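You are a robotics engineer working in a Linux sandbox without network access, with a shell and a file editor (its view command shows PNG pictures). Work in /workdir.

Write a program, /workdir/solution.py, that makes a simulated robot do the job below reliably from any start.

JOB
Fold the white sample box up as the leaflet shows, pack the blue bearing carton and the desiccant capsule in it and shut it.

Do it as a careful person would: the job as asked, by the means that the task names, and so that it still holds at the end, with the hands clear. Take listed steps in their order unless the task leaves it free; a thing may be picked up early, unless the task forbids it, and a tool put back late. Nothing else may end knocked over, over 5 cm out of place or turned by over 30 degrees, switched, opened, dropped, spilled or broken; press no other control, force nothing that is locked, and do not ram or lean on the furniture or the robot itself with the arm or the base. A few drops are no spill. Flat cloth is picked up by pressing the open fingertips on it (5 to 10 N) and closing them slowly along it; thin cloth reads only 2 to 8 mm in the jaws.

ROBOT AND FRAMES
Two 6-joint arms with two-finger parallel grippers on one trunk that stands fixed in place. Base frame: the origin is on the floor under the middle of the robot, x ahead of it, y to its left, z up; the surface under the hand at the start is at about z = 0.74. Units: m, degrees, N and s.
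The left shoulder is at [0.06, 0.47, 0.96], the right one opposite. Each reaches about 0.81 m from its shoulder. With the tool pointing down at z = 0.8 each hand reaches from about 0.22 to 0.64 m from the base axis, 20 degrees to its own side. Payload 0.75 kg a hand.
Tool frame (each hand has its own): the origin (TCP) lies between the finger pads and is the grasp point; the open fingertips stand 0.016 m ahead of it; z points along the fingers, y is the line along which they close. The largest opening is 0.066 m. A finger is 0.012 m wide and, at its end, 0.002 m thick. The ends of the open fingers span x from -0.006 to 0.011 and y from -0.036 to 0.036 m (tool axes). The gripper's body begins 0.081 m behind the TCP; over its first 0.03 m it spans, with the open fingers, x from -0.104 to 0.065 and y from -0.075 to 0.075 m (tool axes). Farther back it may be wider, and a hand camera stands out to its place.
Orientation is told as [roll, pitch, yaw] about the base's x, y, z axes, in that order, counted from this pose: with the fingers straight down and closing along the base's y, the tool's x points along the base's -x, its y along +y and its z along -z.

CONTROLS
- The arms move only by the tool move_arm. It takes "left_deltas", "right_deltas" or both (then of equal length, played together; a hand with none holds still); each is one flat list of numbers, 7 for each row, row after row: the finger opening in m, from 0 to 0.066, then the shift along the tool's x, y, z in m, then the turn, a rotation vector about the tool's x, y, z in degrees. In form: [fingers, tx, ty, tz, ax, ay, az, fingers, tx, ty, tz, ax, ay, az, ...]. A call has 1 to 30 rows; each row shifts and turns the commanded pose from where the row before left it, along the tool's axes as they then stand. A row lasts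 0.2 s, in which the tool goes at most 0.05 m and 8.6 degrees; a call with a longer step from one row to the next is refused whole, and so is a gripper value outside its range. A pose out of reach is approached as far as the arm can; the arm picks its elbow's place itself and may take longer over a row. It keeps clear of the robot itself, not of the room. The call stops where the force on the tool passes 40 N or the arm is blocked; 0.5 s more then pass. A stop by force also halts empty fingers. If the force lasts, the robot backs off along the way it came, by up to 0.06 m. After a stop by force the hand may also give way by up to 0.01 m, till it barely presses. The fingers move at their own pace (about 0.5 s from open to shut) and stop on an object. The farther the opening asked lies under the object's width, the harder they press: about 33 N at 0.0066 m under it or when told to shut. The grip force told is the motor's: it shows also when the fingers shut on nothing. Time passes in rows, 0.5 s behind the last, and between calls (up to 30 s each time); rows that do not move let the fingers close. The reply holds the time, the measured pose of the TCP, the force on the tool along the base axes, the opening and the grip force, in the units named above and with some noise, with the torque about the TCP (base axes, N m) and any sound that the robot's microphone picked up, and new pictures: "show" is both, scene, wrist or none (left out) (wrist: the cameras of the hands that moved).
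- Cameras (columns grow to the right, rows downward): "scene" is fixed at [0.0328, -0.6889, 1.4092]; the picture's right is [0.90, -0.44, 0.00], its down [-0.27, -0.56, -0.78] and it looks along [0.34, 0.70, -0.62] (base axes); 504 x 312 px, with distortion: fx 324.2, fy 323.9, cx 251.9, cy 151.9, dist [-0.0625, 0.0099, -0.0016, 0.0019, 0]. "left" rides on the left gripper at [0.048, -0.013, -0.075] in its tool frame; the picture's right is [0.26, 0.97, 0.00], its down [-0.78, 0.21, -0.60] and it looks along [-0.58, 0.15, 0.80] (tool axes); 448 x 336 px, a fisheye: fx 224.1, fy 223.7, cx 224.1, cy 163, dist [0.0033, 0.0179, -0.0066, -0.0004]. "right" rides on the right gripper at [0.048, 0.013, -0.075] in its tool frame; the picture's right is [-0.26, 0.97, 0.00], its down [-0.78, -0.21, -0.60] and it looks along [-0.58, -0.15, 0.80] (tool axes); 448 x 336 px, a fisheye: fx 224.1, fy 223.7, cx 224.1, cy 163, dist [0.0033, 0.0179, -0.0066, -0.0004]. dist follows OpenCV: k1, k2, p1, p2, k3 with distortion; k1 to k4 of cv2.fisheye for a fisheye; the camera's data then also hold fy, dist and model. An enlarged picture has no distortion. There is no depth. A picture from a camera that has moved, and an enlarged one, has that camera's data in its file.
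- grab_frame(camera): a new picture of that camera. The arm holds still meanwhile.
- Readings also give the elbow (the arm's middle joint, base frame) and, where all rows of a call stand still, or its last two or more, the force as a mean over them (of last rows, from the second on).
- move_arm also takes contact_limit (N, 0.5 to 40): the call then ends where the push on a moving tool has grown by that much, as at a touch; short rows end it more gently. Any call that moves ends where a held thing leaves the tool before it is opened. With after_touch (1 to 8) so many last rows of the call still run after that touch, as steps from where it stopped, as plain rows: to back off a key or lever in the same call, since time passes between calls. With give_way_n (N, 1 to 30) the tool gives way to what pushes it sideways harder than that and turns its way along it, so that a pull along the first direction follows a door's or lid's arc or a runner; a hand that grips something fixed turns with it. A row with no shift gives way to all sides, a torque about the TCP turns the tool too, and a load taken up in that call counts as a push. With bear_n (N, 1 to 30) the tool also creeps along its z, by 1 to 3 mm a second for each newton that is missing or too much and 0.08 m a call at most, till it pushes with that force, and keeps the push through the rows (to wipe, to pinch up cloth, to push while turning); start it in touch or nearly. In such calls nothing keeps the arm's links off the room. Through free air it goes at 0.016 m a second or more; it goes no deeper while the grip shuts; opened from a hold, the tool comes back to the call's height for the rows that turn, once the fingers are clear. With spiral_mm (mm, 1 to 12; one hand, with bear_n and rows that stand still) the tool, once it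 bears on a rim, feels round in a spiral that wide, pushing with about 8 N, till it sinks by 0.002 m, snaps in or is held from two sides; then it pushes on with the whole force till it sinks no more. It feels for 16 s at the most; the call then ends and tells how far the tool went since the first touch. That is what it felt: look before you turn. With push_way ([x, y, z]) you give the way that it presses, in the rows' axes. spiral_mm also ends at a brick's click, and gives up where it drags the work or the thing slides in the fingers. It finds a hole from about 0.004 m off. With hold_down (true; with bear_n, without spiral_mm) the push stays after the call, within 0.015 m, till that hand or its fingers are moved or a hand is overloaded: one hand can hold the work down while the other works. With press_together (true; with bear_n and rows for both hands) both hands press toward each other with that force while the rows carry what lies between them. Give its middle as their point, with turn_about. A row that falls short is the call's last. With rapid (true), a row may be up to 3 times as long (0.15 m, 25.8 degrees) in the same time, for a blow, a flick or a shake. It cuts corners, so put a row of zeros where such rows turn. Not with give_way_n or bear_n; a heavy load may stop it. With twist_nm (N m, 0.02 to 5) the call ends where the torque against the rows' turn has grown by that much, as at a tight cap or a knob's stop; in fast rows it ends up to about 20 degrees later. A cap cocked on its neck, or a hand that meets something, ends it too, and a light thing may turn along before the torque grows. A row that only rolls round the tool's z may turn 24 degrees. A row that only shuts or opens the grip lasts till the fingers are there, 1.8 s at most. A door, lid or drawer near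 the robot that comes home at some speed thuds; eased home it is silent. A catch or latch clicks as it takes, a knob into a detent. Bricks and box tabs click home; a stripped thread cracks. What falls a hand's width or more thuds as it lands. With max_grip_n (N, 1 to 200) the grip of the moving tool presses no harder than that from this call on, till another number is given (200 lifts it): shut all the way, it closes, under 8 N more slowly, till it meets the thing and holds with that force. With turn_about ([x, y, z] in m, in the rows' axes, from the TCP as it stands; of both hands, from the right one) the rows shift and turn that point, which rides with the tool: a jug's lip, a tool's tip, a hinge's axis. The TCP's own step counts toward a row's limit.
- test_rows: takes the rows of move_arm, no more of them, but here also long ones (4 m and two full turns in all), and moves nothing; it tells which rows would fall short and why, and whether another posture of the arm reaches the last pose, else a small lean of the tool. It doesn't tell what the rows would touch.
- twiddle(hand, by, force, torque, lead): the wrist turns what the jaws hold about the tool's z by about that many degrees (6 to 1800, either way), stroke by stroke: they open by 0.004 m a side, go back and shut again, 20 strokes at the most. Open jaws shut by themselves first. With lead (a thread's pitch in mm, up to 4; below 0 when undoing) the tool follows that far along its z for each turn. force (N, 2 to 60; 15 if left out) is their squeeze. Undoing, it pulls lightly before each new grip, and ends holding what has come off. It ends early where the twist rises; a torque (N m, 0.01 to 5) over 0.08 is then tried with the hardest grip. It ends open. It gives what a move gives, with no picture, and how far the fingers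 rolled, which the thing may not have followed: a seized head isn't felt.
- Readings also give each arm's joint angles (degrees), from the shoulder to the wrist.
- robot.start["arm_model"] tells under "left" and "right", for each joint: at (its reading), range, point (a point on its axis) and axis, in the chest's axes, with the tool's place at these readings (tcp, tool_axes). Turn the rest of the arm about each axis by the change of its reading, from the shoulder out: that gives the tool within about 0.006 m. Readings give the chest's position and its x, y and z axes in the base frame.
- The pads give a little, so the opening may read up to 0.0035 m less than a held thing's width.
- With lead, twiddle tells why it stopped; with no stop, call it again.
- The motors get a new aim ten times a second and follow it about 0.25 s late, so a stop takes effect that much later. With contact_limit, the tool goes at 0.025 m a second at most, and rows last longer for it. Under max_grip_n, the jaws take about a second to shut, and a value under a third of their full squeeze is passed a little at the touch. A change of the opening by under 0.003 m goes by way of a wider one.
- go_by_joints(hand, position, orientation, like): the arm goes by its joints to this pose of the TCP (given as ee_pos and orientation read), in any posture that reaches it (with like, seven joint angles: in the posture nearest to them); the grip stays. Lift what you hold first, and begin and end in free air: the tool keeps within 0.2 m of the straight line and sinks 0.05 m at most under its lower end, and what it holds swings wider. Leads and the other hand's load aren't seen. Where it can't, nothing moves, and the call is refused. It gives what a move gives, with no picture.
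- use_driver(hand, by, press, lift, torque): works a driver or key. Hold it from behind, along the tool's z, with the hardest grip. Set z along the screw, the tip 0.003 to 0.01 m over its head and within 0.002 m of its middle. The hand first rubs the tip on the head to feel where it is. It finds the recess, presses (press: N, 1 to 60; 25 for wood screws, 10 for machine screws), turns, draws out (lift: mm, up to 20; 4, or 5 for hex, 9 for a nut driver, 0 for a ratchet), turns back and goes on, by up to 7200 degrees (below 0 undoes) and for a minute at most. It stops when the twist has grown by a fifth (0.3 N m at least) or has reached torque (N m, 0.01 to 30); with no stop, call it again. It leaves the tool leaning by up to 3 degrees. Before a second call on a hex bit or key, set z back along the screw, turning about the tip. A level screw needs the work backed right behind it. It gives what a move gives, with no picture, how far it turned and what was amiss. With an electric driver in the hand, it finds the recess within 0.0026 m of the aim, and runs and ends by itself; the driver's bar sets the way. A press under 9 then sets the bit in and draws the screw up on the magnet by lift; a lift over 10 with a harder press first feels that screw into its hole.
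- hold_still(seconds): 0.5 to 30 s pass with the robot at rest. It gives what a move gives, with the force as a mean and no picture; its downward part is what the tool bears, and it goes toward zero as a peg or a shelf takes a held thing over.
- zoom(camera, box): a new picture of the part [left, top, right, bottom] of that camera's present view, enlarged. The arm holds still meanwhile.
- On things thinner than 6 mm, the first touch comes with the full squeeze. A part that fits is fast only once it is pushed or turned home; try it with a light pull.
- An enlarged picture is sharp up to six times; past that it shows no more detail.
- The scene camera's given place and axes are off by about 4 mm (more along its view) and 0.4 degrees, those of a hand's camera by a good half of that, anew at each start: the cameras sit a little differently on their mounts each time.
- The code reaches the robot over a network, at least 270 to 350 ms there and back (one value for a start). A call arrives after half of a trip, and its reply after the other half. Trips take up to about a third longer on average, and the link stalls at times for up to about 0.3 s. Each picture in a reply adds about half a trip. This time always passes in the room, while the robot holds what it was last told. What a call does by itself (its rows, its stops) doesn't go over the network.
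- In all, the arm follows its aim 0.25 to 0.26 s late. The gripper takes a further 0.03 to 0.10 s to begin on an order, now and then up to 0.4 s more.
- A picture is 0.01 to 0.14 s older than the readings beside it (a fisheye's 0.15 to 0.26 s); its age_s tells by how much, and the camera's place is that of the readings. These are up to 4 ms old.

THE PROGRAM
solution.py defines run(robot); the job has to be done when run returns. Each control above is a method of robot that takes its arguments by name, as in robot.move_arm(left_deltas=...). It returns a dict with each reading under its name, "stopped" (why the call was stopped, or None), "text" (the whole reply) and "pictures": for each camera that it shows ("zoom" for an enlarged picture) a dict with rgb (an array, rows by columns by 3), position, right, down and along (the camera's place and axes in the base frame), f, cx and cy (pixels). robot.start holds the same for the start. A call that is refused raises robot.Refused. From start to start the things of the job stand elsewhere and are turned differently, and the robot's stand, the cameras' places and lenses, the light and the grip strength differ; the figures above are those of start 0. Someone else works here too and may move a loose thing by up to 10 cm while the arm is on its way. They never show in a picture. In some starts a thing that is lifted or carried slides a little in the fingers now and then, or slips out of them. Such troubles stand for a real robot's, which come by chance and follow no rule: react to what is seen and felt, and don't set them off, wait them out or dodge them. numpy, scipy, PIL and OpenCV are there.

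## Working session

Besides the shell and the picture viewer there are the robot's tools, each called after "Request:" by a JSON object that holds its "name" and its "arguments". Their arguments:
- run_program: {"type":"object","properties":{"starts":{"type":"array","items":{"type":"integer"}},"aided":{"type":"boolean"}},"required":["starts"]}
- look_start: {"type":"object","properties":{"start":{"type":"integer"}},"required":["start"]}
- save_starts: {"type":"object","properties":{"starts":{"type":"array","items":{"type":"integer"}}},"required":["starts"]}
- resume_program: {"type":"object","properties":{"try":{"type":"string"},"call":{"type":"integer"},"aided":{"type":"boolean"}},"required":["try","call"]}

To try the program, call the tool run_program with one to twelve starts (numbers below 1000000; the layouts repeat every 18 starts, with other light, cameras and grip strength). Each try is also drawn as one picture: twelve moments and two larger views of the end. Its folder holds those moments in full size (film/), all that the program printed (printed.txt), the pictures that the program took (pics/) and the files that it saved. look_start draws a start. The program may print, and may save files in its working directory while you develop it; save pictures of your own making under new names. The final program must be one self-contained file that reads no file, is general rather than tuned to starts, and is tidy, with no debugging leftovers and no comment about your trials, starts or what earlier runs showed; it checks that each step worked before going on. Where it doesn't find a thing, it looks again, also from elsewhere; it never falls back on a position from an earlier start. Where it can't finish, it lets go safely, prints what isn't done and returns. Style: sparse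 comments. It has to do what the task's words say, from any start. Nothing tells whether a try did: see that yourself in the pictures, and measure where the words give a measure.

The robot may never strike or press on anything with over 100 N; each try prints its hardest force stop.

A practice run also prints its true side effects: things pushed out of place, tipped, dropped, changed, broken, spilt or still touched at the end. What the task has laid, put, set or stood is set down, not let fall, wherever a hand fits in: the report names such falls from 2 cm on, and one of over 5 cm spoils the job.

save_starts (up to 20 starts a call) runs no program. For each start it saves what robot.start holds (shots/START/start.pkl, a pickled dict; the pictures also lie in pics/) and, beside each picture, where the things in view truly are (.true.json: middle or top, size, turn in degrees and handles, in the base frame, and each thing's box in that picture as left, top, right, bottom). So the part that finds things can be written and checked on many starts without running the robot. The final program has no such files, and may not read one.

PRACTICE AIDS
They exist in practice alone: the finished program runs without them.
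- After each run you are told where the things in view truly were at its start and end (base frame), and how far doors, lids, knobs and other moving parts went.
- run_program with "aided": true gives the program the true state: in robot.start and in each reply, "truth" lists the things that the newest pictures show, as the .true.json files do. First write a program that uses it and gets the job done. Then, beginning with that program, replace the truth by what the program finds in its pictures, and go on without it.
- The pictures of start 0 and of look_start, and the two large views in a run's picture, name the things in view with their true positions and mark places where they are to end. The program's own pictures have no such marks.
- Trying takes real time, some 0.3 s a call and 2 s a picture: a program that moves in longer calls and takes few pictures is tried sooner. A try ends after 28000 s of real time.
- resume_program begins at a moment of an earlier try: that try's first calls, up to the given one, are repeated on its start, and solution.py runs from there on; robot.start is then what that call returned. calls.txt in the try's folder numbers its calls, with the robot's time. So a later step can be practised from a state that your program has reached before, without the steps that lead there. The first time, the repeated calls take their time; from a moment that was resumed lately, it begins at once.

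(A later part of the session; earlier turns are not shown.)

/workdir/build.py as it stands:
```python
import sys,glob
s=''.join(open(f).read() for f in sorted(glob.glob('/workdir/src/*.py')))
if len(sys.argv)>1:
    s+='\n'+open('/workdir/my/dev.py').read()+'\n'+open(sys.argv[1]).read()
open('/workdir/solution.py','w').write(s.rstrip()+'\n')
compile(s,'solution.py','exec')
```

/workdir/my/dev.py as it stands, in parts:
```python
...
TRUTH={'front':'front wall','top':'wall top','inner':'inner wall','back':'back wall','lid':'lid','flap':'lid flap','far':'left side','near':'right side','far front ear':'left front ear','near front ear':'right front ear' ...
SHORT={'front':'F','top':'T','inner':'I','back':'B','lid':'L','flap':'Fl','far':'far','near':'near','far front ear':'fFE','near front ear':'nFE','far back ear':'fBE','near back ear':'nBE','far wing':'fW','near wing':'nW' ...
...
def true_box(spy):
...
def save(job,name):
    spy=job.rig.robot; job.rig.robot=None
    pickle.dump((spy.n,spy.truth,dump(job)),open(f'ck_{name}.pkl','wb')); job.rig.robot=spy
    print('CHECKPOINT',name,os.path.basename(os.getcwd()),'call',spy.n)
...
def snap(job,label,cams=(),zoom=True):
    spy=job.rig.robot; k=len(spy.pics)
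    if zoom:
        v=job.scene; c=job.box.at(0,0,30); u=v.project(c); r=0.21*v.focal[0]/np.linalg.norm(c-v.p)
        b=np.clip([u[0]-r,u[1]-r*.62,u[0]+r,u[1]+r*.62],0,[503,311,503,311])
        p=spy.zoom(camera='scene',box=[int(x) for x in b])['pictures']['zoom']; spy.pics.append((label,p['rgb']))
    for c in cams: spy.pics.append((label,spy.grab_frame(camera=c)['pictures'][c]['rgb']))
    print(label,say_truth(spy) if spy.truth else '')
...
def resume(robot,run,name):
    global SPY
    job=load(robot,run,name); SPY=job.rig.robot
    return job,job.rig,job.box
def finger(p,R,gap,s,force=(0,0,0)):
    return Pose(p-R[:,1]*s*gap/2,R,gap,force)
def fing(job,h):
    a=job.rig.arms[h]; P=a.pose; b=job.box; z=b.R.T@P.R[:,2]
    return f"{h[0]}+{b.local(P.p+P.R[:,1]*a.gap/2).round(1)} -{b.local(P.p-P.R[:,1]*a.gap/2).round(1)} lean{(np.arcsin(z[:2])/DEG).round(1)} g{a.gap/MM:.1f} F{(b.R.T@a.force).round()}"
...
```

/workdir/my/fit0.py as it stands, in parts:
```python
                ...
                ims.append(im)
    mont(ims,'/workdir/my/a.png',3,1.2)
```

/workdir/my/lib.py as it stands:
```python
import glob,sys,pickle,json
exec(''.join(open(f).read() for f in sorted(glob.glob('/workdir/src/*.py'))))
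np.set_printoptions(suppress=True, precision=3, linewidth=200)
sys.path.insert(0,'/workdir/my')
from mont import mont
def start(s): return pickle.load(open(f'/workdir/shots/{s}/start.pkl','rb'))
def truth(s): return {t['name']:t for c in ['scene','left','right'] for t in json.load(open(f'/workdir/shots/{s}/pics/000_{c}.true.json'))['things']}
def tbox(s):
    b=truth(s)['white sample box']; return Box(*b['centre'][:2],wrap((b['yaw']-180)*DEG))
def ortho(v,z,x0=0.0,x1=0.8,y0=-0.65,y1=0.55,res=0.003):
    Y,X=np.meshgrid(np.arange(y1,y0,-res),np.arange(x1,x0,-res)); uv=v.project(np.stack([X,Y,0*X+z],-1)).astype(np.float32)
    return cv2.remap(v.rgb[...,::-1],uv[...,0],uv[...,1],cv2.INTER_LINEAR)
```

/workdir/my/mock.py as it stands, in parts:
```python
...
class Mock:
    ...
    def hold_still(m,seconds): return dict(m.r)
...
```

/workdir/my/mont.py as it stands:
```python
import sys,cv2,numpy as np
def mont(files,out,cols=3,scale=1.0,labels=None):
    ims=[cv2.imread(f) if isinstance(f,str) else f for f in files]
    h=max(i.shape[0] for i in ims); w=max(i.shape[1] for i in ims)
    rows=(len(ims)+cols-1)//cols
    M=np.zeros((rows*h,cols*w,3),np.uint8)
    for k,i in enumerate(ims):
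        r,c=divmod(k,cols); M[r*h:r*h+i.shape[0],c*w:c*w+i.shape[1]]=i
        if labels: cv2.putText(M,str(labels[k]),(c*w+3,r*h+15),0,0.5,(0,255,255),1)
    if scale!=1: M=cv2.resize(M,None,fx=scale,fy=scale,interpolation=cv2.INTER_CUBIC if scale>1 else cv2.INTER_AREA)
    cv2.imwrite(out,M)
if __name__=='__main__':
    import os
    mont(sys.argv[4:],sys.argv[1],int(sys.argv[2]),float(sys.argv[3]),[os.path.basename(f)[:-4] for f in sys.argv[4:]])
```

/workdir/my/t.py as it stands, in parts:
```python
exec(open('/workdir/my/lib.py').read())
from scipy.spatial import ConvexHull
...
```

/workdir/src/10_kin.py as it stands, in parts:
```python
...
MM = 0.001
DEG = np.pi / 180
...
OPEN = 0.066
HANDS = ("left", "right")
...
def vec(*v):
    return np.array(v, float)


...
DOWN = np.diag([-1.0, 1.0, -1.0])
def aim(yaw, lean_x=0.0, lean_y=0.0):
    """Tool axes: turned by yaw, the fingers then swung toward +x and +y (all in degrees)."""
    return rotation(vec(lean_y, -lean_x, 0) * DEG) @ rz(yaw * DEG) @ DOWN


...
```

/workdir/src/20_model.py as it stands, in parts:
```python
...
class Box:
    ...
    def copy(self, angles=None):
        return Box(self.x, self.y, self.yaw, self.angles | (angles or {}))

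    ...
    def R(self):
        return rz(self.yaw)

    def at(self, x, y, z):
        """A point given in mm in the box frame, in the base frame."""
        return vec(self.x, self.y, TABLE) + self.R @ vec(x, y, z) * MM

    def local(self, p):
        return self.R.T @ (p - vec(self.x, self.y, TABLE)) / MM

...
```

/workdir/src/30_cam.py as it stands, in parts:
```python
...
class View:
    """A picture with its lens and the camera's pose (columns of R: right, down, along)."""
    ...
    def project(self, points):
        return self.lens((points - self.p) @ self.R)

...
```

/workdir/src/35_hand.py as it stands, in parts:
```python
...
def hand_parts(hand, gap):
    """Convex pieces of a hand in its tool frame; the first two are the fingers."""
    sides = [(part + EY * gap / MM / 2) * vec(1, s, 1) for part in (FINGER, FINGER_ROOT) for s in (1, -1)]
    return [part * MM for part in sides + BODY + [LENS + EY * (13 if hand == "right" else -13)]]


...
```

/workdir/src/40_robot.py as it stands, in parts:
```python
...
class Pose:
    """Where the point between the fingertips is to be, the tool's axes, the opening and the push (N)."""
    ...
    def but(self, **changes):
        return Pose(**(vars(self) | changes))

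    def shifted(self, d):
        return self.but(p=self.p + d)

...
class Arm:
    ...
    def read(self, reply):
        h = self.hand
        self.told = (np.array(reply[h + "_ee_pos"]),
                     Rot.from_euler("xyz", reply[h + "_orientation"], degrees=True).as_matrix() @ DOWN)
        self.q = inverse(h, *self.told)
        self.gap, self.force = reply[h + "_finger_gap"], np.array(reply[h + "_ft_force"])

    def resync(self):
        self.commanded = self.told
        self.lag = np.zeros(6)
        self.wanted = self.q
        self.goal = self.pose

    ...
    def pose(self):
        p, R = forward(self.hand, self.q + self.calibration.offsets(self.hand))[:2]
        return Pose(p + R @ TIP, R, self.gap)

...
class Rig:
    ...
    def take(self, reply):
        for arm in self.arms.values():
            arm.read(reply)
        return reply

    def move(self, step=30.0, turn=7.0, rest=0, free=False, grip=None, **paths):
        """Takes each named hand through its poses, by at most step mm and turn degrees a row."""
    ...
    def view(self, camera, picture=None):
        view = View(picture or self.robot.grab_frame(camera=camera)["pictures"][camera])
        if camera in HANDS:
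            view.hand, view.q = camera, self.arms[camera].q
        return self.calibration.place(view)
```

View /workdir/my/sheet.png

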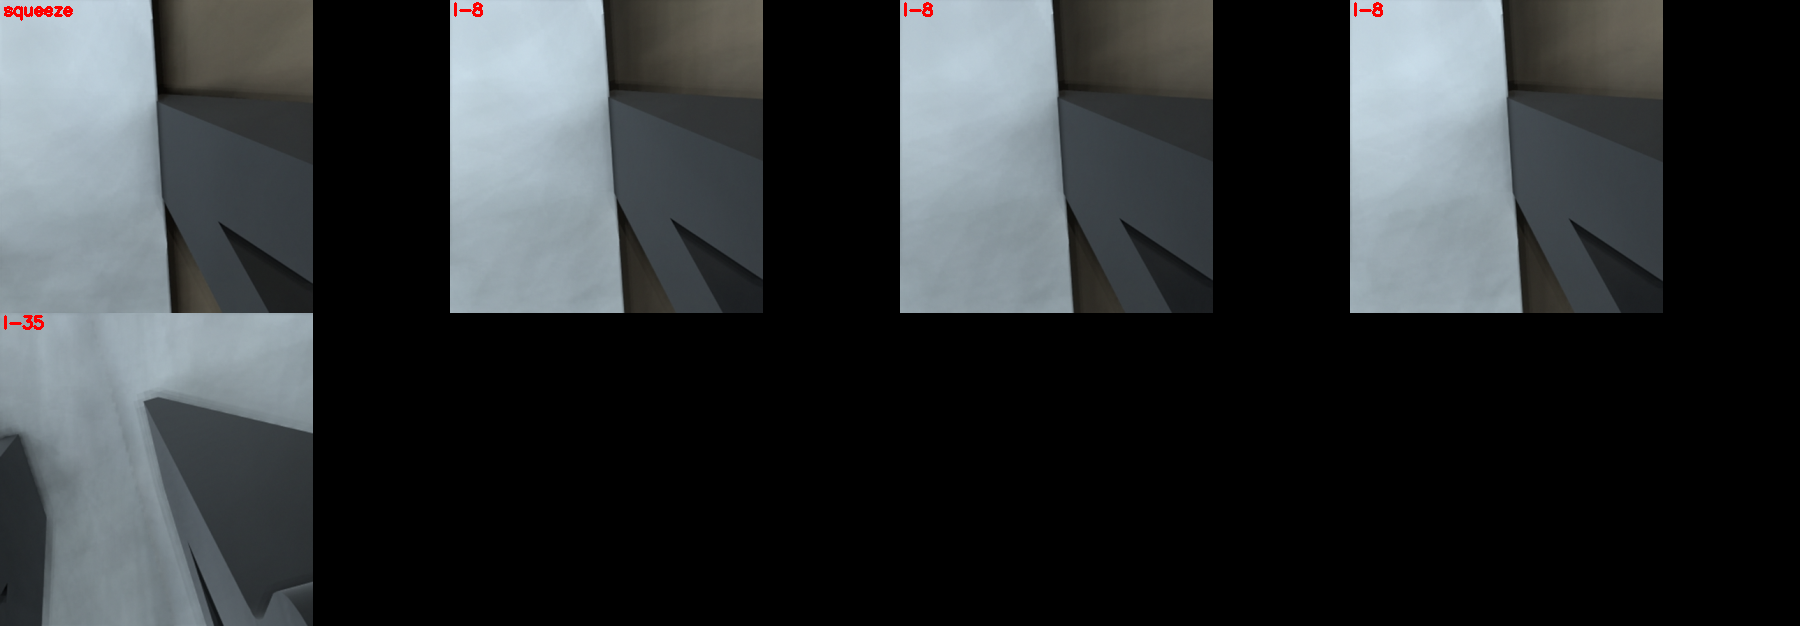

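```bash
cd /workdir; cat > my/e2.py <<'EOF'
def experiment(robot):
    job,rig,box=resume(robot,'016','pinch')
    def f(x,z,lean,g,s,F=(0,0,0)): return finger(box.at(x+2.7,-10,z),box.R@aim(90,lean,2),g*MM,s,box.R@vec(*F))
    def say(l):
        t=rig.robot.fresh['white sample box right side']; print(t['now'],rig.robot.last.get('right_gripper_force'),fing(job,'right'),rig.robot.last['right_torque'])
    rig.move(grip=28,rest=2,right=f(-63.7,2.8,2,61.5,-1,(0,0,-14)).but(gap=0)); say('squeeze')
    for lean in (-4,-8,-11,-13,-15,-17,-19,-21,-24,-27,-30,-34,-38):
        rig.move(step=2,turn=1.5,right=f(-63.7,2.8,lean,61+lean/20,-1,(0,0,-12)).but(gap=0)); say(f'l{lean}')
        if rig.right.gap<0.045: return
    save(job,'rock')
    rig.move(step=2,rest=3,right=finger(box.at(-60,-10,2.8),rig.right.goal.R,.066,-1,[0,0,-6])); say('open')
EOF
python3 build.py my/e2.py
```

```text
(no output)
```

Request:
{"name": "resume_program", "arguments": {"try": "016_start10", "call": 36, "aided": true}}

```text
start 10: the program ran to its end; ended at 85 s after 15 calls; force stops 1, the hardest at 40 N; side effects: none; picture: runs/020_start10/film.png
truly, at the start (base frame, m): white sample box middle [0.42, -0.074, 0.741], turned -180.0 degrees; blue bearing carton middle [0.415, 0.257, 0.75], turned 99.0 degrees; white sample box inside top [0.42, -0.075, 0.743], turned -180.0 degrees; desiccant capsule middle [0.535, 0.115, 0.75], turned -140.0 degrees; white sample box right side middle [0.318, -0.074, 0.741], turned to -0.0 degrees (shut 90.0, open 0.0); white sample box inner wall middle [0.419, 0.088, 0.741], turned to 0.0 degrees (shut 90.0, open 0.0); white sample box right back ear middle [0.319, -0.18, 0.741], turned to 0.0 degrees (shut 90.0, open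 0.0); white sample box wall top middle [0.419, 0.061, 0.741], turned to -0.0 degrees (shut 90.0, open 0.0); white sample box back wall middle [0.42, -0.18, 0.741], turned to -0.0 degrees (shut 90.0, open 0.0); white sample box front wall middle [0.419, 0.033, 0.741], turned to -0.0 degrees (shut 90.0, open 0.0); white sample box right front ear middle [0.318, 0.033, 0.741], turned to -0.0 degrees (shut 90.0, open 0.0); white sample box right lid wing middle [0.33, -0.285, 0.741], turned to 0.0 degrees (shut 90.0, open 0.0); white sample box left front ear middle [0.52, 0.034, 0.741], turned to -0.0 degrees (shut 90.0, open 0.0); white sample box lid middle [0.421, -0.281, 0.741], turned to 0.0 degrees (shut 90.0, open 0.0); white sample box left side middle [0.521, -0.073, 0.741], turned to -0.0 degrees (shut 90.0, open 0.0); white sample box left back ear middle [0.521, -0.179, 0.741], turned to 0.0 degrees (shut 90.0, open 0.0)
truly, at the end (base frame, m): white sample box middle [0.429, -0.072, 0.741], turned 179.0 degrees; blue bearing carton middle [0.415, 0.257, 0.75], turned 99.0 degrees; white sample box inside top [0.429, -0.074, 0.743], turned 179.0 degrees; desiccant capsule middle [0.535, 0.115, 0.75], turned -140.0 degrees; white sample box right side middle [0.329, -0.071, 0.748], turned to 15.2 degrees (shut 90.0, open 0.0); white sample box right back ear middle [0.328, -0.176, 0.748], turned to 0.1 degrees (shut 90.0, open 0.0); white sample box right front ear middle [0.33, 0.037, 0.748], turned to -0.0 degrees (shut 90.0, open 0.0); white sample box back wall middle [0.428, -0.178, 0.742], turned to 0.1 degrees (shut 90.0, open 0.0); white sample box front wall middle [0.431, 0.034, 0.742], turned to 0.9 degrees (shut 90.0, open 0.0); white sample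 box wall top middle [0.431, 0.062, 0.742], turned to -0.0 degrees (shut 90.0, open 0.0); white sample box inner wall middle [0.431, 0.09, 0.743], turned to -0.1 degrees (shut 90.0, open 0.0); white sample box left side middle [0.53, -0.073, 0.742], turned to 0.0 degrees (shut 90.0, open 0.0); white sample box right lid wing middle [0.336, -0.281, 0.742], turned to 0.0 degrees (shut 90.0, open 0.0); white sample box left back ear middle [0.529, -0.179, 0.742], turned to 0.1 degrees (shut 90.0, open 0.0); white sample box lid middle [0.427, -0.279, 0.742], turned to -0.2 degrees (shut 90.0, open 0.0); white sample box left front ear middle [0.532, 0.034, 0.742], turned to 0.2 degrees (shut 90.0, open 0.0)
truly, parts that move: white sample box right side turns from 90 (shut) to 0 (open) degrees: -0 at the start, -0 to 39.6 on the way, 15.2 at the end; white sample box inner wall turns from 90 (shut) to 0 (open) degrees: 0 at the start, -0.1 to 0 on the way, -0.1 at the end; white sample box right back ear turns from 90 (shut) to 0 (open) degrees: 0 at the start, 0 to 0.1 on the way, 0.1 at the end; white sample box wall top turns from 90 (shut) to 0 (open) degrees: -0 at the start, -0 to -0 on the way, -0 at the end; white sample box back wall turns from 90 (shut) to 0 (open) degrees: -0 at the start, -0 to 0.2 on the way, 0.1 at the end; white sample box front wall turns from 90 (shut) to 0 (open) degrees: -0 at the start, -0 to 0.9 on the way, 0.9 at the end; white sample box right front ear turns from 90 (shut) to 0 (open) degrees: -0 at the start, -0 to -0 on the way, -0 at the end; white sample box right lid wing turns from 90 (shut) to 0 (open) degrees: 0 at the start, 0 to 0 on the way, 0 at the end
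1.8 18.0 r+[-121.7  -10.9   -0.1] -[-68.3 -10.1   1.5] lean[1.7 1.2] g53.4 F[-3. -5. 20.] [0.0, -0.59, 0.11]
8.0 26.4 r+[-120.6  -10.3    4.8] -[-74.6  -9.5   1.5] lean[-4.1  1. ] g46.2 F[-11. -10.  21.] [0.16, -0.84, 0.04]
11.8 26.0 r+[-120.2  -10.3    8.2] -[-74.5  -9.4   1.8] lean[-8.   0.6] g46.2 F[-12. -12.  21.] [0.11, -0.84, -0.05]
14.5 25.9 r+[-119.4  -10.    10.6] -[-74.2  -9.1   2.1] lean[-10.6   0.3] g46.0 F[-13. -11.  21.] [0.1, -0.86, -0.07]
16.1 25.9 r+[-119.1  -10.1   11.8] -[-74.2  -9.2   2. ] lean[-12.2   0.3] g46.0 F[-12. -11.  21.] [0.15, -0.84, -0.09]
18.1 25.4 r+[-118.5   -9.8   13.5] -[-73.9  -8.9   2.3] lean[-14.1   0.3] g46.0 F[-12. -11.  22.] [0.01, -0.82, -0.08]
20.0 25.4 r+[-118.1   -9.8   15. ] -[-73.9  -8.8   2.2] lean[-16.1   0.3] g46.0 F[-13. -11.  22.] [0.02, -0.87, -0.08]
22.0 26.0 r+[-117.6   -9.8   16.6] -[-73.8  -8.8   2.3] lean[-18.  -0.] g46.1 F[-13. -12.  20.] [0.1, -0.82, -0.12]
23.9 26.2 r+[-116.6   -9.8   18.2] -[-73.3  -8.8   2.5] lean[-19.9  -0.2] g46.1 F[-15. -12.  22.] [0.1, -0.78, -0.14]
26.8 25.4 r+[-115.7   -9.8   20.5] -[-73.2  -8.8   2.6] lean[-22.8  -0.6] g46.1 F[-15. -11.  23.] [0.06, -0.74, -0.17]
29.6 25.5 r+[-114.4   -9.6   22.5] -[-73.   -8.5   2.7] lean[-25.6  -1.2] g46.0 F[-16. -14.  24.] [0.15, -0.71, -0.19]
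32.4 25.4 r+[-112.9   -9.7   24.7] -[-72.5  -8.6   2.9] lean[-28.3  -1.2] g46.0 F[-17. -12.  24.] [0.13, -0.68, -0.13]
35.9 25.4 r+[-111.1   -9.4   27.1] -[-72.   -8.3   2.8] lean[-31.8  -1.7] g46.0 F[-18. -14.  24.] [0.09, -0.61, -0.13]
39.6 25.4 r+[-109.    -9.4   29.5] -[-71.9  -8.3   3. ] lean[-35.5  -1.7] g45.6 F[-18. -13.  25.] [0.14, -0.62, -0.04]
CHECKPOINT rock 020_start10 call 50
Traceback (most recent call last):
  File "solution.py", line 636, in run
    try: experiment(robot)
         ~~~~~~~~~~^^^^^^^
  File "solution.py", line 666, in experiment
    rig.move(step=2,rest=3,right=finger(box.at(-60,-10,2.8),rig.right.goal.R,.066,-1,[0,0,-6])); say('open')
    ~~~~~~~~^^^^^^^^^^^^^^^^^^^^^^^^^^^^^^^^^^^^^^^^^^^^^^^^^^^^^^^^^^^^^^^^^^^^^^^^^^^^^^^^^^^
  File "solution.py", line 541, in move
    raise Trouble(reply["stopped"])
<run_path>.Trouble: stopped in row 1 (right hand): the force on the tool passed its limit at 40 N (the readings are from after the stop); the commanded pose is now the measured one
```

```bash
cd /workdir; cat >> my/dev.py <<'EOF'
def sync(job,off=(2.0,1.9)):
    t=true_box(job.rig.robot); b=job.box; b.x,b.y,b.yaw,b.angles=t.x+off[0]*MM,t.y+off[1]*MM,t.yaw,t.angles
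def ang(job,*names):
    spy=job.rig.robot
    return ' '.join(f"{SHORT[n]}={spy.truth['white sample box '+TRUTH[n]]['now']}"+('' if 'white sample box '+TRUTH[n] in spy.fresh else '?') for n in names)
EOF
cat > my/e2.py <<'EOF'
def experiment(robot):
    job,rig,box=resume(robot,'020','rock'); rig.robot.n+=1
    rig.take(robot.start); rig.right.resync()
    rig.move(grip=200,step=8,right=[rig.right.pose.shifted([0,0,.02]).but(gap=OPEN),Pose(box.at(-110,-20,70),box.R@aim(90,25,5),OPEN)])
    snap(job,'free',['right']); sync(job)
    RL=box.R@aim(0,0,-35)
    rig.move(free=True,left=[Pose(box.at(0,60,60),RL,0),Pose(box.at(0,35,20),RL,0)])
    rig.move(step=4,left=[Pose(box.at(0,35,3),RL,0),Pose(box.at(0,35,3),RL,0,[0,0,-18])])
    R=box.R@aim(90,28,5)
    f=lambda x,z,F=(0,0,0):finger(box.at(x,-10,z),R,0.04,1,box.R@vec(*F))
    def arc(a,r): return f(-76.5-r*np.cos(a*DEG)-1.4*np.sin(a*DEG),1.4+r*np.sin(a*DEG)-1.4*np.cos(a*DEG))
    def say(l): print(l,ang(job,'near'),fing(job,'right').split(' -[')[0],'e',(box.R.T@(rig.right.pose.p-rig.right.goal.p)/MM).round(1),np.round(true_box(rig.robot).x,3))
    rig.move(free=True,right=[f(-140,60),f(-140,15)])
    rig.move(step=3,right=[f(-135,3),f(-119,3)]); say('under')
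    save(job,'under')
    for a,r in ((30,40),(50,38),(70,38),(90,38),(105,38)):
        rig.move(step=4,right=arc(a,r)); say(f'a{a}')
    snap(job,'pushed',['right'])
    for a in (105,120,135,150):
        rig.move(step=4,right=arc(a,38)); say(f'a{a}')
        rig.move(step=6,right=[arc(90,38),arc(60,36),arc(35,36)]); say(f'back')
        rig.move(step=6,right=[arc(60,36),arc(90,38)])
    rig.move(step=6,right=[arc(90,38),arc(60,36),arc(35,36)])
    rig.robot.hold_still(seconds=20); snap(job,'rest',['right'])
    save(job,'rest')
EOF
python3 build.py my/e2.py
```

```text
(no output)
```

Request:
{"name": "resume_program", "arguments": {"try": "020_start10", "call": 51, "aided": true}}

```text
start 10: the program ran to its end; ended at 162 s after 30 calls; force stops 1, the hardest at 40 N; side effects: sample box is still touched; picture: runs/021_start10/film.png
truly, at the start (base frame, m): white sample box middle [0.42, -0.074, 0.741], turned -180.0 degrees; blue bearing carton middle [0.415, 0.257, 0.75], turned 99.0 degrees; white sample box inside top [0.42, -0.075, 0.743], turned -180.0 degrees; desiccant capsule middle [0.535, 0.115, 0.75], turned -140.0 degrees; white sample box right side middle [0.318, -0.074, 0.741], turned to -0.0 degrees (shut 90.0, open 0.0); white sample box inner wall middle [0.419, 0.088, 0.741], turned to 0.0 degrees (shut 90.0, open 0.0); white sample box right back ear middle [0.319, -0.18, 0.741], turned to 0.0 degrees (shut 90.0, open 0.0); white sample box wall top middle [0.419, 0.061, 0.741], turned to -0.0 degrees (shut 90.0, open 0.0); white sample box back wall middle [0.42, -0.18, 0.741], turned to -0.0 degrees (shut 90.0, open 0.0); white sample box front wall middle [0.419, 0.033, 0.741], turned to -0.0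 degrees (shut 90.0, open 0.0); white sample box right front ear middle [0.318, 0.033, 0.741], turned to -0.0 degrees (shut 90.0, open 0.0); white sample box right lid wing middle [0.33, -0.285, 0.741], turned to 0.0 degrees (shut 90.0, open 0.0); white sample box left front ear middle [0.52, 0.034, 0.741], turned to -0.0 degrees (shut 90.0, open 0.0); white sample box lid middle [0.421, -0.281, 0.741], turned to 0.0 degrees (shut 90.0, open 0.0); white sample box left side middle [0.521, -0.073, 0.741], turned to -0.0 degrees (shut 90.0, open 0.0); white sample box left back ear middle [0.521, -0.179, 0.741], turned to 0.0 degrees (shut 90.0, open 0.0)
truly, at the end (base frame, m): white sample box middle [0.431, -0.072, 0.741], turned 179.0 degrees; blue bearing carton middle [0.415, 0.257, 0.75], turned 99.0 degrees; white sample box inside top [0.431, -0.074, 0.743], turned 179.0 degrees; desiccant capsule middle [0.535, 0.115, 0.75], turned -140.0 degrees; white sample box right side middle [0.344, -0.071, 0.763], turned to 63.1 degrees (shut 90.0, open 0.0); white sample box front wall middle [0.433, 0.034, 0.742], turned to 0.6 degrees (shut 90.0, open 0.0); white sample box wall top middle [0.433, 0.062, 0.742], turned to -0.0 degrees (shut 90.0, open 0.0); white sample box right back ear middle [0.342, -0.177, 0.763], turned to 0.0 degrees (shut 90.0, open 0.0); white sample box right front ear middle [0.345, 0.037, 0.763], turned to -0.1 degrees (shut 90.0, open 0.0); white sample box left side middle [0.532, -0.074, 0.742], turned to 0.1 degrees (shut 90.0, open 0.0); white sample box inner wall middle [0.434, 0.089, 0.742], turned to -0.1 degrees (shut 90.0, open 0.0); white sample box left front ear middle [0.534, 0.034, 0.742], turned to 0.2 degrees (shut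 90.0, open 0.0); white sample box back wall middle [0.43, -0.178, 0.741], turned to 0.1 degrees (shut 90.0, open 0.0); white sample box left back ear middle [0.531, -0.179, 0.742], turned to 0.1 degrees (shut 90.0, open 0.0); white sample box right lid wing middle [0.337, -0.281, 0.742], turned to 0.0 degrees (shut 90.0, open 0.0); white sample box lid middle [0.428, -0.279, 0.742], turned to -0.1 degrees (shut 90.0, open 0.0)
truly, parts that move: white sample box right side turns from 90 (shut) to 0 (open) degrees: -0 at the start, -0 to 124.9 on the way, 63.1 at the end; white sample box inner wall turns from 90 (shut) to 0 (open) degrees: 0 at the start, -0.1 to 0 on the way, -0.1 at the end; white sample box right back ear turns from 90 (shut) to 0 (open) degrees: 0 at the start, 0 to 0.1 on the way, 0 at the end; white sample box wall top turns from 90 (shut) to 0 (open) degrees: -0 at the start, -0 to -0 on the way, -0 at the end; white sample box back wall turns from 90 (shut) to 0 (open) degrees: -0 at the start, -0 to 0.2 on the way, 0.1 at the end; white sample box front wall turns from 90 (shut) to 0 (open) degrees: -0 at the start, -0 to 0.9 on the way, 0.6 at the end; white sample box right front ear turns from 90 (shut) to 0 (open) degrees: -0 at the start, -0.1 to -0 on the way, -0.1 at the end; white sample box right lid wing turns from 90 (shut) to 0 (open) degrees: 0 at the start, 0 to 0 on the way, 0 at the end
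free [54|88s] box 0.430 -0.072 z0.741 -0.6 tilt0 near=15
under near=15.2 r+[-120.2  -10.1    2.9] e [-1.3  0.  -0.2] 0.431
CHECKPOINT under 021_start10 call 58
a30 near=23.5 r+[-115.7  -11.3   16.6] e [-3.8 -1.  -3.6] 0.431
a50 near=32.5 r+[-111.9  -11.    23.7] e [-9.7 -0.5 -6. ] 0.431
a70 near=44.0 r+[-105.3   -8.7   30. ] e [-14.3   1.9  -6.7] 0.431
a90 near=62.5 r+[-91.3  -6.3  36.5] e [-13.3   4.2  -3. ] 0.431
a105 near=75.5 r+[-81.3  -4.2  36.4] e [-13.1   6.2  -2.3] 0.431
pushed [65|107s] box 0.431 -0.073 z0.741 -0.6 tilt0 near=76
a105 near=77.6 r+[-80.2  -4.1  36.6] e [-11.9   6.3  -2. ] 0.431
back near=40.2 r+[-106.3  -11.4   21.3] e [ 0.4 -1.4  0.3] 0.431
a120 near=94.3 r+[-69.2  -4.9  34.2] e [-10.2   5.5  -0.8] 0.431
back near=46.6 r+[-106.2  -11.1   21. ] e [ 0.6 -1.  -0. ] 0.431
a135 near=110.2 r+[-61.4  -3.4  28.8] e [-10.7   6.9  -0.5] 0.431
back near=55.1 r+[-106.5  -11.1   20.7] e [ 0.2 -1.1 -0.2] 0.431
a150 near=124.9 r+[-58.   -2.2  20.5] e [-13.5   8.3  -1.2] 0.431
back near=63.2 r+[-106.6  -11.7   20.4] e [ 0.2 -1.7 -0.5] 0.431
rest [81|161s] box 0.431 -0.072 z0.741 -0.6 tilt0 near=63
CHECKPOINT rest 021_start10 call 81
```

```bash
cd /workdir
cat > my/e2.py <<'EOF'
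def experiment(robot):
    job,rig,box=resume(robot,'021','rest')
    def f(x,z,lean,F=(0,0,0)): return finger(box.at(x,-30,z),box.R@aim(90,lean,15),0.0,1,box.R@vec(*F))
    def arc(a,r,F=0,lean=28): return f(-76.5-r*np.cos(a*DEG)-1.4*np.sin(a*DEG),1.4+r*np.sin(a*DEG)-1.4*np.cos(a*DEG),lean,(F*np.sin(a*DEG),0,F*np.cos(a*DEG)))
    def say(l): print(l,ang(job,'near'),fing(job,'right').split(' -[')[0],'e',(box.R.T@(rig.right.pose.p-rig.right.goal.p)/MM).round(1),np.round(true_box(rig.robot).x,3))
    rig.move(step=8,right=[arc(35,36).shifted([-.02,0,.04]).but(gap=.04),arc(35,36).shifted([-.02,0,.04]),arc(45,36)])
    up=lambda a:[arc(b,36,3) for b in range(60,a+1,15)]
    def back(a): rig.move(step=8,turn=7,right=[arc(b,36,0) for b in range(a-15,44,-15)]); say('back')
    for k in range(2):
        rig.move(step=8,right=up(120)); say('120'); back(120)
    rig.move(step=8,right=up(120)); say('120'); rig.robot.hold_still(seconds=25); say('held'); back(120)
    for a in (150,165,180):
        rig.move(step=8,right=up(a)); say(a); back(a)
    rig.move(step=8,right=up(180)+[arc(180,36,10)]); say('hard'); snap(job,'flat',['left']); back(180)
    snap(job,'rest',['left'])
    save(job,'rest')
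EOF
python3 build.py my/e2.py
```

```text
(no output)
```

Request:
{"name": "resume_program", "arguments": {"try": "021_start10", "call": 81, "aided": true}}

```text
start 10: the program ran to its end; ended at 221 s after 11 calls; force stops 2, the hardest at 40 N; side effects: sample box is still touched; sample box right side is still touched; picture: runs/022_start10/film.png
truly, at the start (base frame, m): white sample box middle [0.42, -0.074, 0.741], turned -180.0 degrees; blue bearing carton middle [0.415, 0.257, 0.75], turned 99.0 degrees; white sample box inside top [0.42, -0.075, 0.743], turned -180.0 degrees; desiccant capsule middle [0.535, 0.115, 0.75], turned -140.0 degrees; white sample box right side middle [0.318, -0.074, 0.741], turned to -0.0 degrees (shut 90.0, open 0.0); white sample box inner wall middle [0.419, 0.088, 0.741], turned to 0.0 degrees (shut 90.0, open 0.0); white sample box right back ear middle [0.319, -0.18, 0.741], turned to 0.0 degrees (shut 90.0, open 0.0); white sample box wall top middle [0.419, 0.061, 0.741], turned to -0.0 degrees (shut 90.0, open 0.0); white sample box back wall middle [0.42, -0.18, 0.741], turned to -0.0 degrees (shut 90.0, open 0.0); white sample box front wall middle [0.419, 0.033, 0.741], turned to -0.0 degrees (shut 90.0, open 0.0); white sample box right front ear middle [0.318, 0.033, 0.741], turned to -0.0 degrees (shut 90.0, open 0.0); white sample box right lid wing middle [0.33, -0.285, 0.741], turned to 0.0 degrees (shut 90.0, open 0.0); white sample box left front ear middle [0.52, 0.034, 0.741], turned to -0.0 degrees (shut 90.0, open 0.0); white sample box lid middle [0.421, -0.281, 0.741], turned to 0.0 degrees (shut 90.0, open 0.0); white sample box left side middle [0.521, -0.073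, 0.741], turned to -0.0 degrees (shut 90.0, open 0.0); white sample box left back ear middle [0.521, -0.179, 0.741], turned to 0.0 degrees (shut 90.0, open 0.0)
truly, at the end (base frame, m): white sample box middle [0.434, -0.07, 0.741], turned 179.0 degrees; blue bearing carton middle [0.415, 0.257, 0.75], turned 99.0 degrees; white sample box inside top [0.434, -0.071, 0.743], turned 179.0 degrees; desiccant capsule middle [0.535, 0.115, 0.75], turned -140.0 degrees; white sample box right side middle [0.378, -0.069, 0.756], turned to 144.4 degrees (shut 90.0, open 0.0); white sample box front wall middle [0.435, 0.037, 0.742], turned to 0.4 degrees (shut 90.0, open 0.0); white sample box right back ear middle [0.37, -0.172, 0.765], turned to -23.8 degrees (shut 90.0, open 0.0); white sample box right front ear middle [0.372, 0.036, 0.765], turned to -23.8 degrees (shut 90.0, open 0.0); white sample box wall top middle [0.436, 0.064, 0.742], turned to -0.1 degrees (shut 90.0, open 0.0); white sample box back wall middle [0.433, -0.176, 0.742], turned to 0.1 degrees (shut 90.0, open 0.0); white sample box left side middle [0.535, -0.071, 0.742], turned to 0.1 degrees (shut 90.0, open 0.0); white sample box inner wall middle [0.436, 0.092, 0.742], turned to -0.1 degrees (shut 90.0, open 0.0); white sample box left front ear middle [0.537, 0.036, 0.742], turned to 0.3 degrees (shut 90.0, open 0.0); white sample box left back ear middle [0.534, -0.177, 0.742], turned to 0.1 degrees (shut 90.0, open 0.0); white sample box right lid wing middle [0.341, -0.279, 0.742], turned to 0.0 degrees (shut 90.0, open 0.0); white sample box lid middle [0.432, -0.277, 0.742], turned to -0.1 degrees (shut 90.0, open 0.0)
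truly, parts that move: white sample box right side turns from 90 (shut) to 0 (open) degrees: -0 at the start, -0 to 144.5 on the way, 144.4 at the end; white sample box inner wall turns from 90 (shut) to 0 (open) degrees: 0 at the start, -0.1 to 0 on the way, -0.1 at the end; white sample box right back ear turns from 90 (shut) to 0 (open) degrees: 0 at the start, -24.1 to 0.1 on the way, -23.8 at the end; white sample box wall top turns from 90 (shut) to 0 (open) degrees: -0 at the start, -0.1 to -0 on the way, -0.1 at the end; white sample box back wall turns from 90 (shut) to 0 (open) degrees: -0 at the start, -0 to 0.1 on the way, 0.1 at the end; white sample box front wall turns from 90 (shut) to 0 (open) degrees: -0 at the start, -0 to 0.9 on the way, 0.4 at the end; white sample box right front ear turns from 90 (shut) to 0 (open) degrees: -0 at the start, -24.2 to -0 on the way, -23.8 at the end; white sample box right lid wing turns from 90 (shut) to 0 (open) degrees: 0 at the start, 0 to 0 on the way, 0 at the end
120 near=113.9 r+[-58.6 -32.9  32.7] e [ 1.1 -2.9 -0.5] 0.431
back near=63.2 r+[-102.3  -31.7   26.8] e [ 0.6 -1.7  0.9] 0.431
120 near=115.9 r+[-57.6 -33.7  32.3] e [ 2.1 -3.7 -0.9] 0.431
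back near=63.6 r+[-101.   -32.4   26.2] e [ 1.9 -2.4  0.4] 0.431
120 near=112.5 r+[-59.6 -33.1  32.6] e [ 0.1 -3.1 -0.6] 0.431
held near=116.6 r+[-59.6 -33.1  32.6] e [ 0.1 -3.1 -0.6] 0.432
back near=65.1 r+[-101.8  -32.9   26. ] e [ 1.1 -2.9  0.2] 0.432
150 near=140.5 r+[-44.9 -33.8  23.3] e [ 1.1 -3.8  2.7] 0.432
back near=73.3 r+[-101.3  -33.6   25.3] e [ 1.7 -3.6 -0.6] 0.432
Traceback (most recent call last):
  File "solution.py", line 636, in run
    try: experiment(robot)
         ~~~~~~~~~~^^^^^^^
  File "solution.py", line 673, in experiment
    rig.move(step=8,right=up(a)); say(a); back(a)
    ~~~~~~~~^^^^^^^^^^^^^^^^^^^^
  File "solution.py", line 541, in move
    raise Trouble(reply["stopped"])
<run_path>.Trouble: stopped in row 16 (right hand): the force on the tool passed its limit at 40 N (the readings are from after the stop); the commanded pose is now the measured one
```

```bash
cd /workdir
cat > /tmp/a.py <<'EOF'
exec(open('/workdir/my/lib.py').read())
ims=[]
for s in range(18):
    T=truth(s); b=tbox(s); S=start(s)
    o=[]
    for n in ('blue bearing carton','desiccant capsule'):
        o.append(str(np.round(T[n]['centre'][:2],2))+str(b.local(np.array(T[n]['centre']))[:2].round()) if n in T else '-')
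    v=View(S['pictures']['scene'])
    print(s,round(b.x,3),round(b.y,3),round(b.yaw/DEG),*o,'cam',v.p.round(2))
    im=ortho(v,0.74,0.1,0.75,-0.65,0.5,0.003); cv2.putText(im,str(s),(3,15),0,0.6,(0,0,255),2); ims.append(im)
cv2.imwrite('/workdir/my/a.png',np.vstack([np.hstack(ims[k:k+4]+[ims[0]*0]*(4-len(ims[k:k+4]))) for k in range(0,18,4)]))
EOF
python3 /tmp/a.py
```

```text
0 0.343 -0.057 -14 [0.36 0.35][-76. 397.] [0.34 0.2 ][-65. 252.] cam [ 0.03 -0.69  1.41]
1 0.351 -0.089 8 [0.44 0.1 ][117. 178.] [0.29 0.2 ][-19. 294.] cam [ 0.17 -0.94  1.74]
2 0.443 -0.219 31 [0.44 0.16][192. 326.] [0.56 0.07][248. 192.] cam [ 0.24 -0.85  1.48]
3 0.365 -0.04 9 [0.42 0.31][109. 335.] [0.24 0.35][-57. 406.] cam [-0.09  0.5   1.55]
4 0.359 -0.254 -28 [0.36 0.04][-135.  267.] [0.51 0.02][  4. 317.] cam [ 0.25 -0.93  1.4 ]
5 0.361 -0.112 -30 [0.32 0.1 ][-144.  158.] [0.47 0.12][-20. 254.] cam [-0.08  0.42  1.35]
6 0.322 -0.153 -24 [0.34 0.16][-108.  291.] [0.44 0.16][-19. 332.] cam [ 0.21 -0.82  1.4 ]
7 0.332 -0.121 -11 [0.44 0.13][ 63. 270.] [0.42 0.2 ][ 24. 336.] cam [-0.11  0.42  1.38]
8 0.344 -0.081 -4 [0.42 0.16][ 61. 241.] [0.48 0.24][112. 325.] cam [-0.01  0.26  1.59]
9 0.366 -0.135 -20 [0.37 0.16][-93. 276.] [0.47 0.18][ -7. 334.] cam [-0.08  0.32  1.48]
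10 0.42 -0.074 0 [0.42 0.26][ -5. 331.] [0.54 0.12][115. 189.] cam [ 0.17 -0.59  1.57]
11 0.308 -0.089 -31 [0.28 0.3 ][-219.  318.] [0.35 0.21][-119.  280.] cam [0.03 0.41 1.62]
12 0.367 -0.054 -31 [0.3  0.28][-227.  249.] [0.32 0.38][-270.  350.] cam [0.15 0.78 1.96]
13 0.436 -0.171 -34 [0.32 0.09][-244.  147.] [0.4  0.15][-209.  242.] cam [0.36 0.61 1.34]
14 0.38 -0.131 -30 [0.34 0.22][-207.  287.] [0.37 0.1 ][-128.  198.] cam [ 0.21 -0.79  1.42]
15 0.328 -0.04 -37 [0.45 0.22][-60. 282.] [0.54 0.08][ 97. 228.] cam [0.13 0.86 1.66]
16 0.397 -0.188 -16 [0.28 0.15][-201.  292.] [0.23 0.26][-282.  380.] cam [0.01 0.38 1.69]
17 0.396 0.01 15 [0.44 0.27][111. 244.] [0.39 0.35][ 81. 333.] cam [0.31 0.77 1.43]
```

View /workdir/my/a.png

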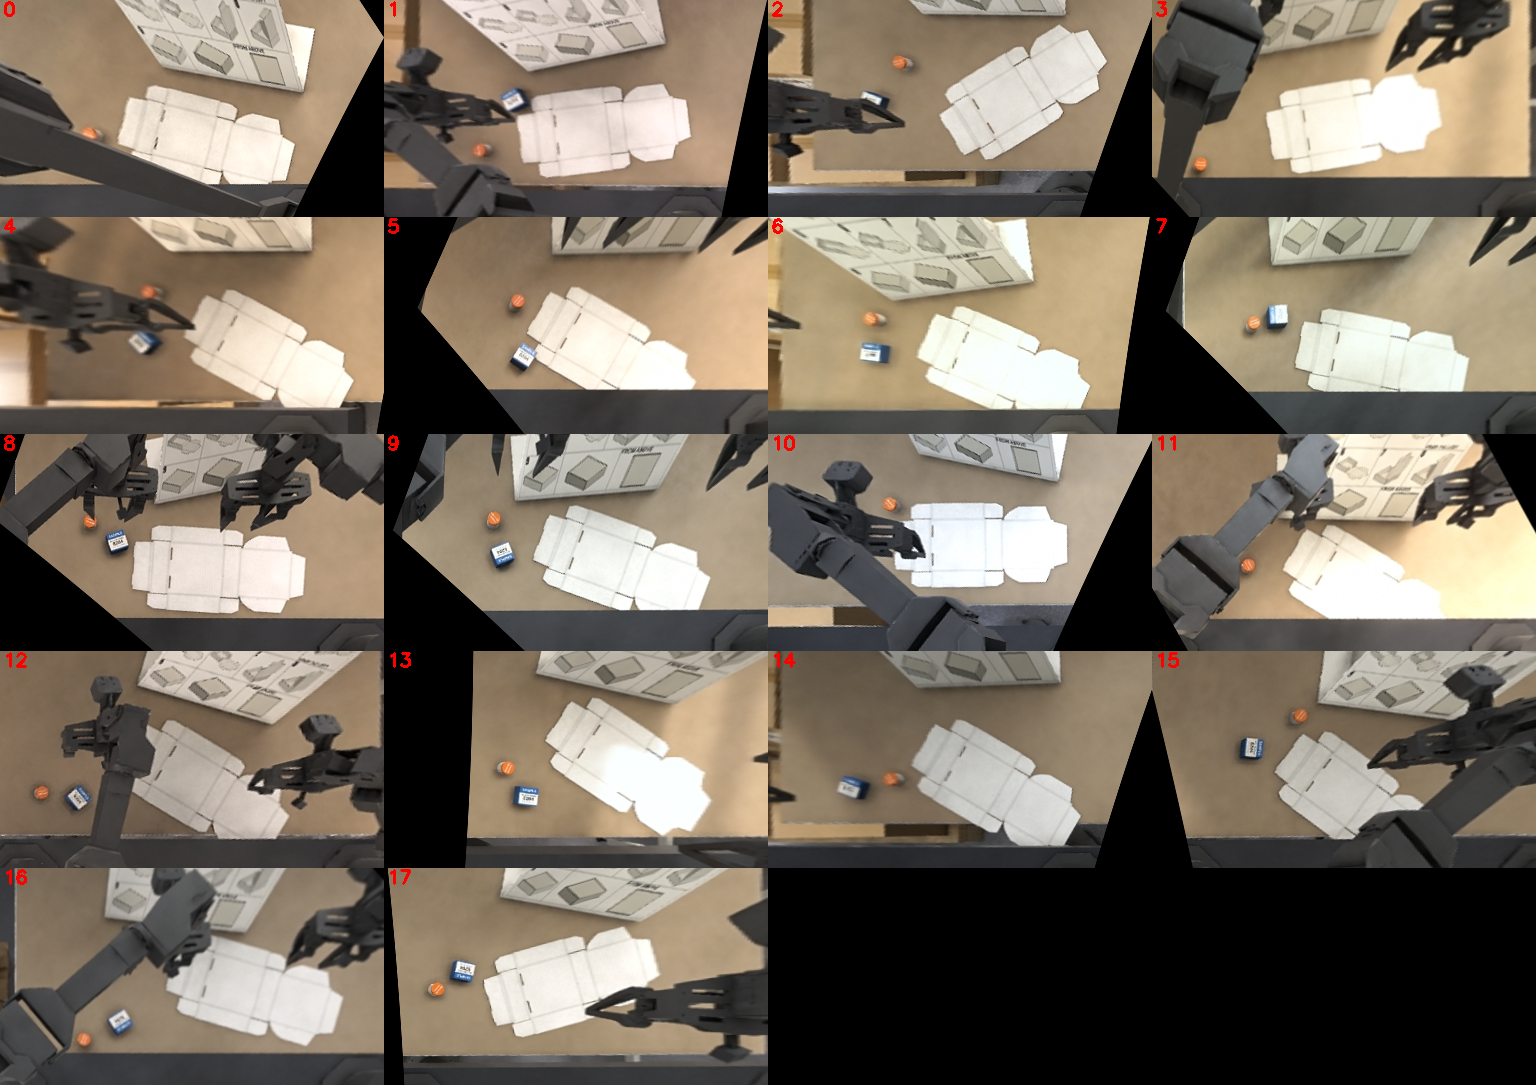

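```bash
cd /workdir; ls runs/011_start10/pics | head -40 | tr '\n' ' '; cat > /tmp/a.py <<'EOF'
exec(open('/workdir/my/lib.py').read())
def load(f):
    j=json.load(open(f[:-4]+'.json')); j['rgb']=cv2.imread(f)[...,::-1].copy(); return j
fs=sorted(glob.glob('/workdir/runs/011_start10/pics/*right.png'))[1:3]+sorted(glob.glob('/workdir/runs/011_start10/pics/*left.png'))[1:3]
print(load(fs[0]).keys())
out=[]
for f in fs:
    h='right' if 'right' in f else 'left'; sy=1 if h=='right' else -1
    j=load(f); v=View(j)
    v.p=vec(.048,.013*sy,-.075); v.R=Rot.from_matrix(np.array([[-.26*sy,.97,0],[-.78,-.21*sy,-.6],[-.58,-.15*sy,.8]]).T).as_matrix()
    k=4; im=cv2.resize(j['rgb'][...,::-1],None,fx=k,fy=k,interpolation=cv2.INTER_CUBIC)
    for part in hand_parts(h,0.066)[:2]:
        for a,b in ((0,2),(0,4),(2,6),(3,7),(2,3)):
            u=(v.project(np.linspace(part[a],part[b],12))+.5)*k
            for p in u: cv2.circle(im,tuple(int(x) for x in p),1,(0,0,255),-1)
    out.append(im[100*k:240*k,100*k:350*k])
cv2.imwrite('/workdir/my/a.png',np.vstack([np.hstack(out[:2]),np.hstack(out[2:])]))
S=start(3); 
for h in HANDS:
    v=View(S['pictures'][h]); p=np.array(S[h+'_ee_pos']); R=Rot.from_euler('xyz',S[h+'_orientation'],degrees=True).as_matrix()@DOWN
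    print(R.T@(v.p-p)/MM,'\n',(R.T@v.R).T.round(4))
EOF
python3 /tmp/a.py
```

```text
000_left.json 000_left.png 000_right.json 000_right.png 000_scene.json 000_scene.png 003_right.json 003_right.png 006_right.json 006_right.png 008_right.json 008_right.png 011_right.json 011_right.png 013_right.json 013_right.png 017_left.json 017_left.png 020_left.json 020_left.png 022_left.json 022_left.png 025_left.json 025_left.png 027_left.json 027_left.png 034_zoom.json 034_zoom.png 037_zoom.json 037_zoom.png 038_right.json 038_right.png 041_zoom.json 041_zoom.png 043_zoom.json 043_zoom.png 046_zoom.json 046_zoom.png 048_zoom.json 048_zoom.png dict_keys(['position', 'right', 'down', 'along', 'f', 'cx', 'cy', 'fy', 'dist', 'model', 'age_s', 'rgb'])
[ 47.532 -12.956 -75.336] 
 [[ 0.255  0.967  0.001]
 [-0.776  0.205 -0.597]
 [-0.577  0.151  0.802]]
[ 48.244  11.816 -75.271] 
 [[-0.257  0.966  0.   ]
 [-0.775 -0.206 -0.597]
 [-0.577 -0.154  0.802]]
```

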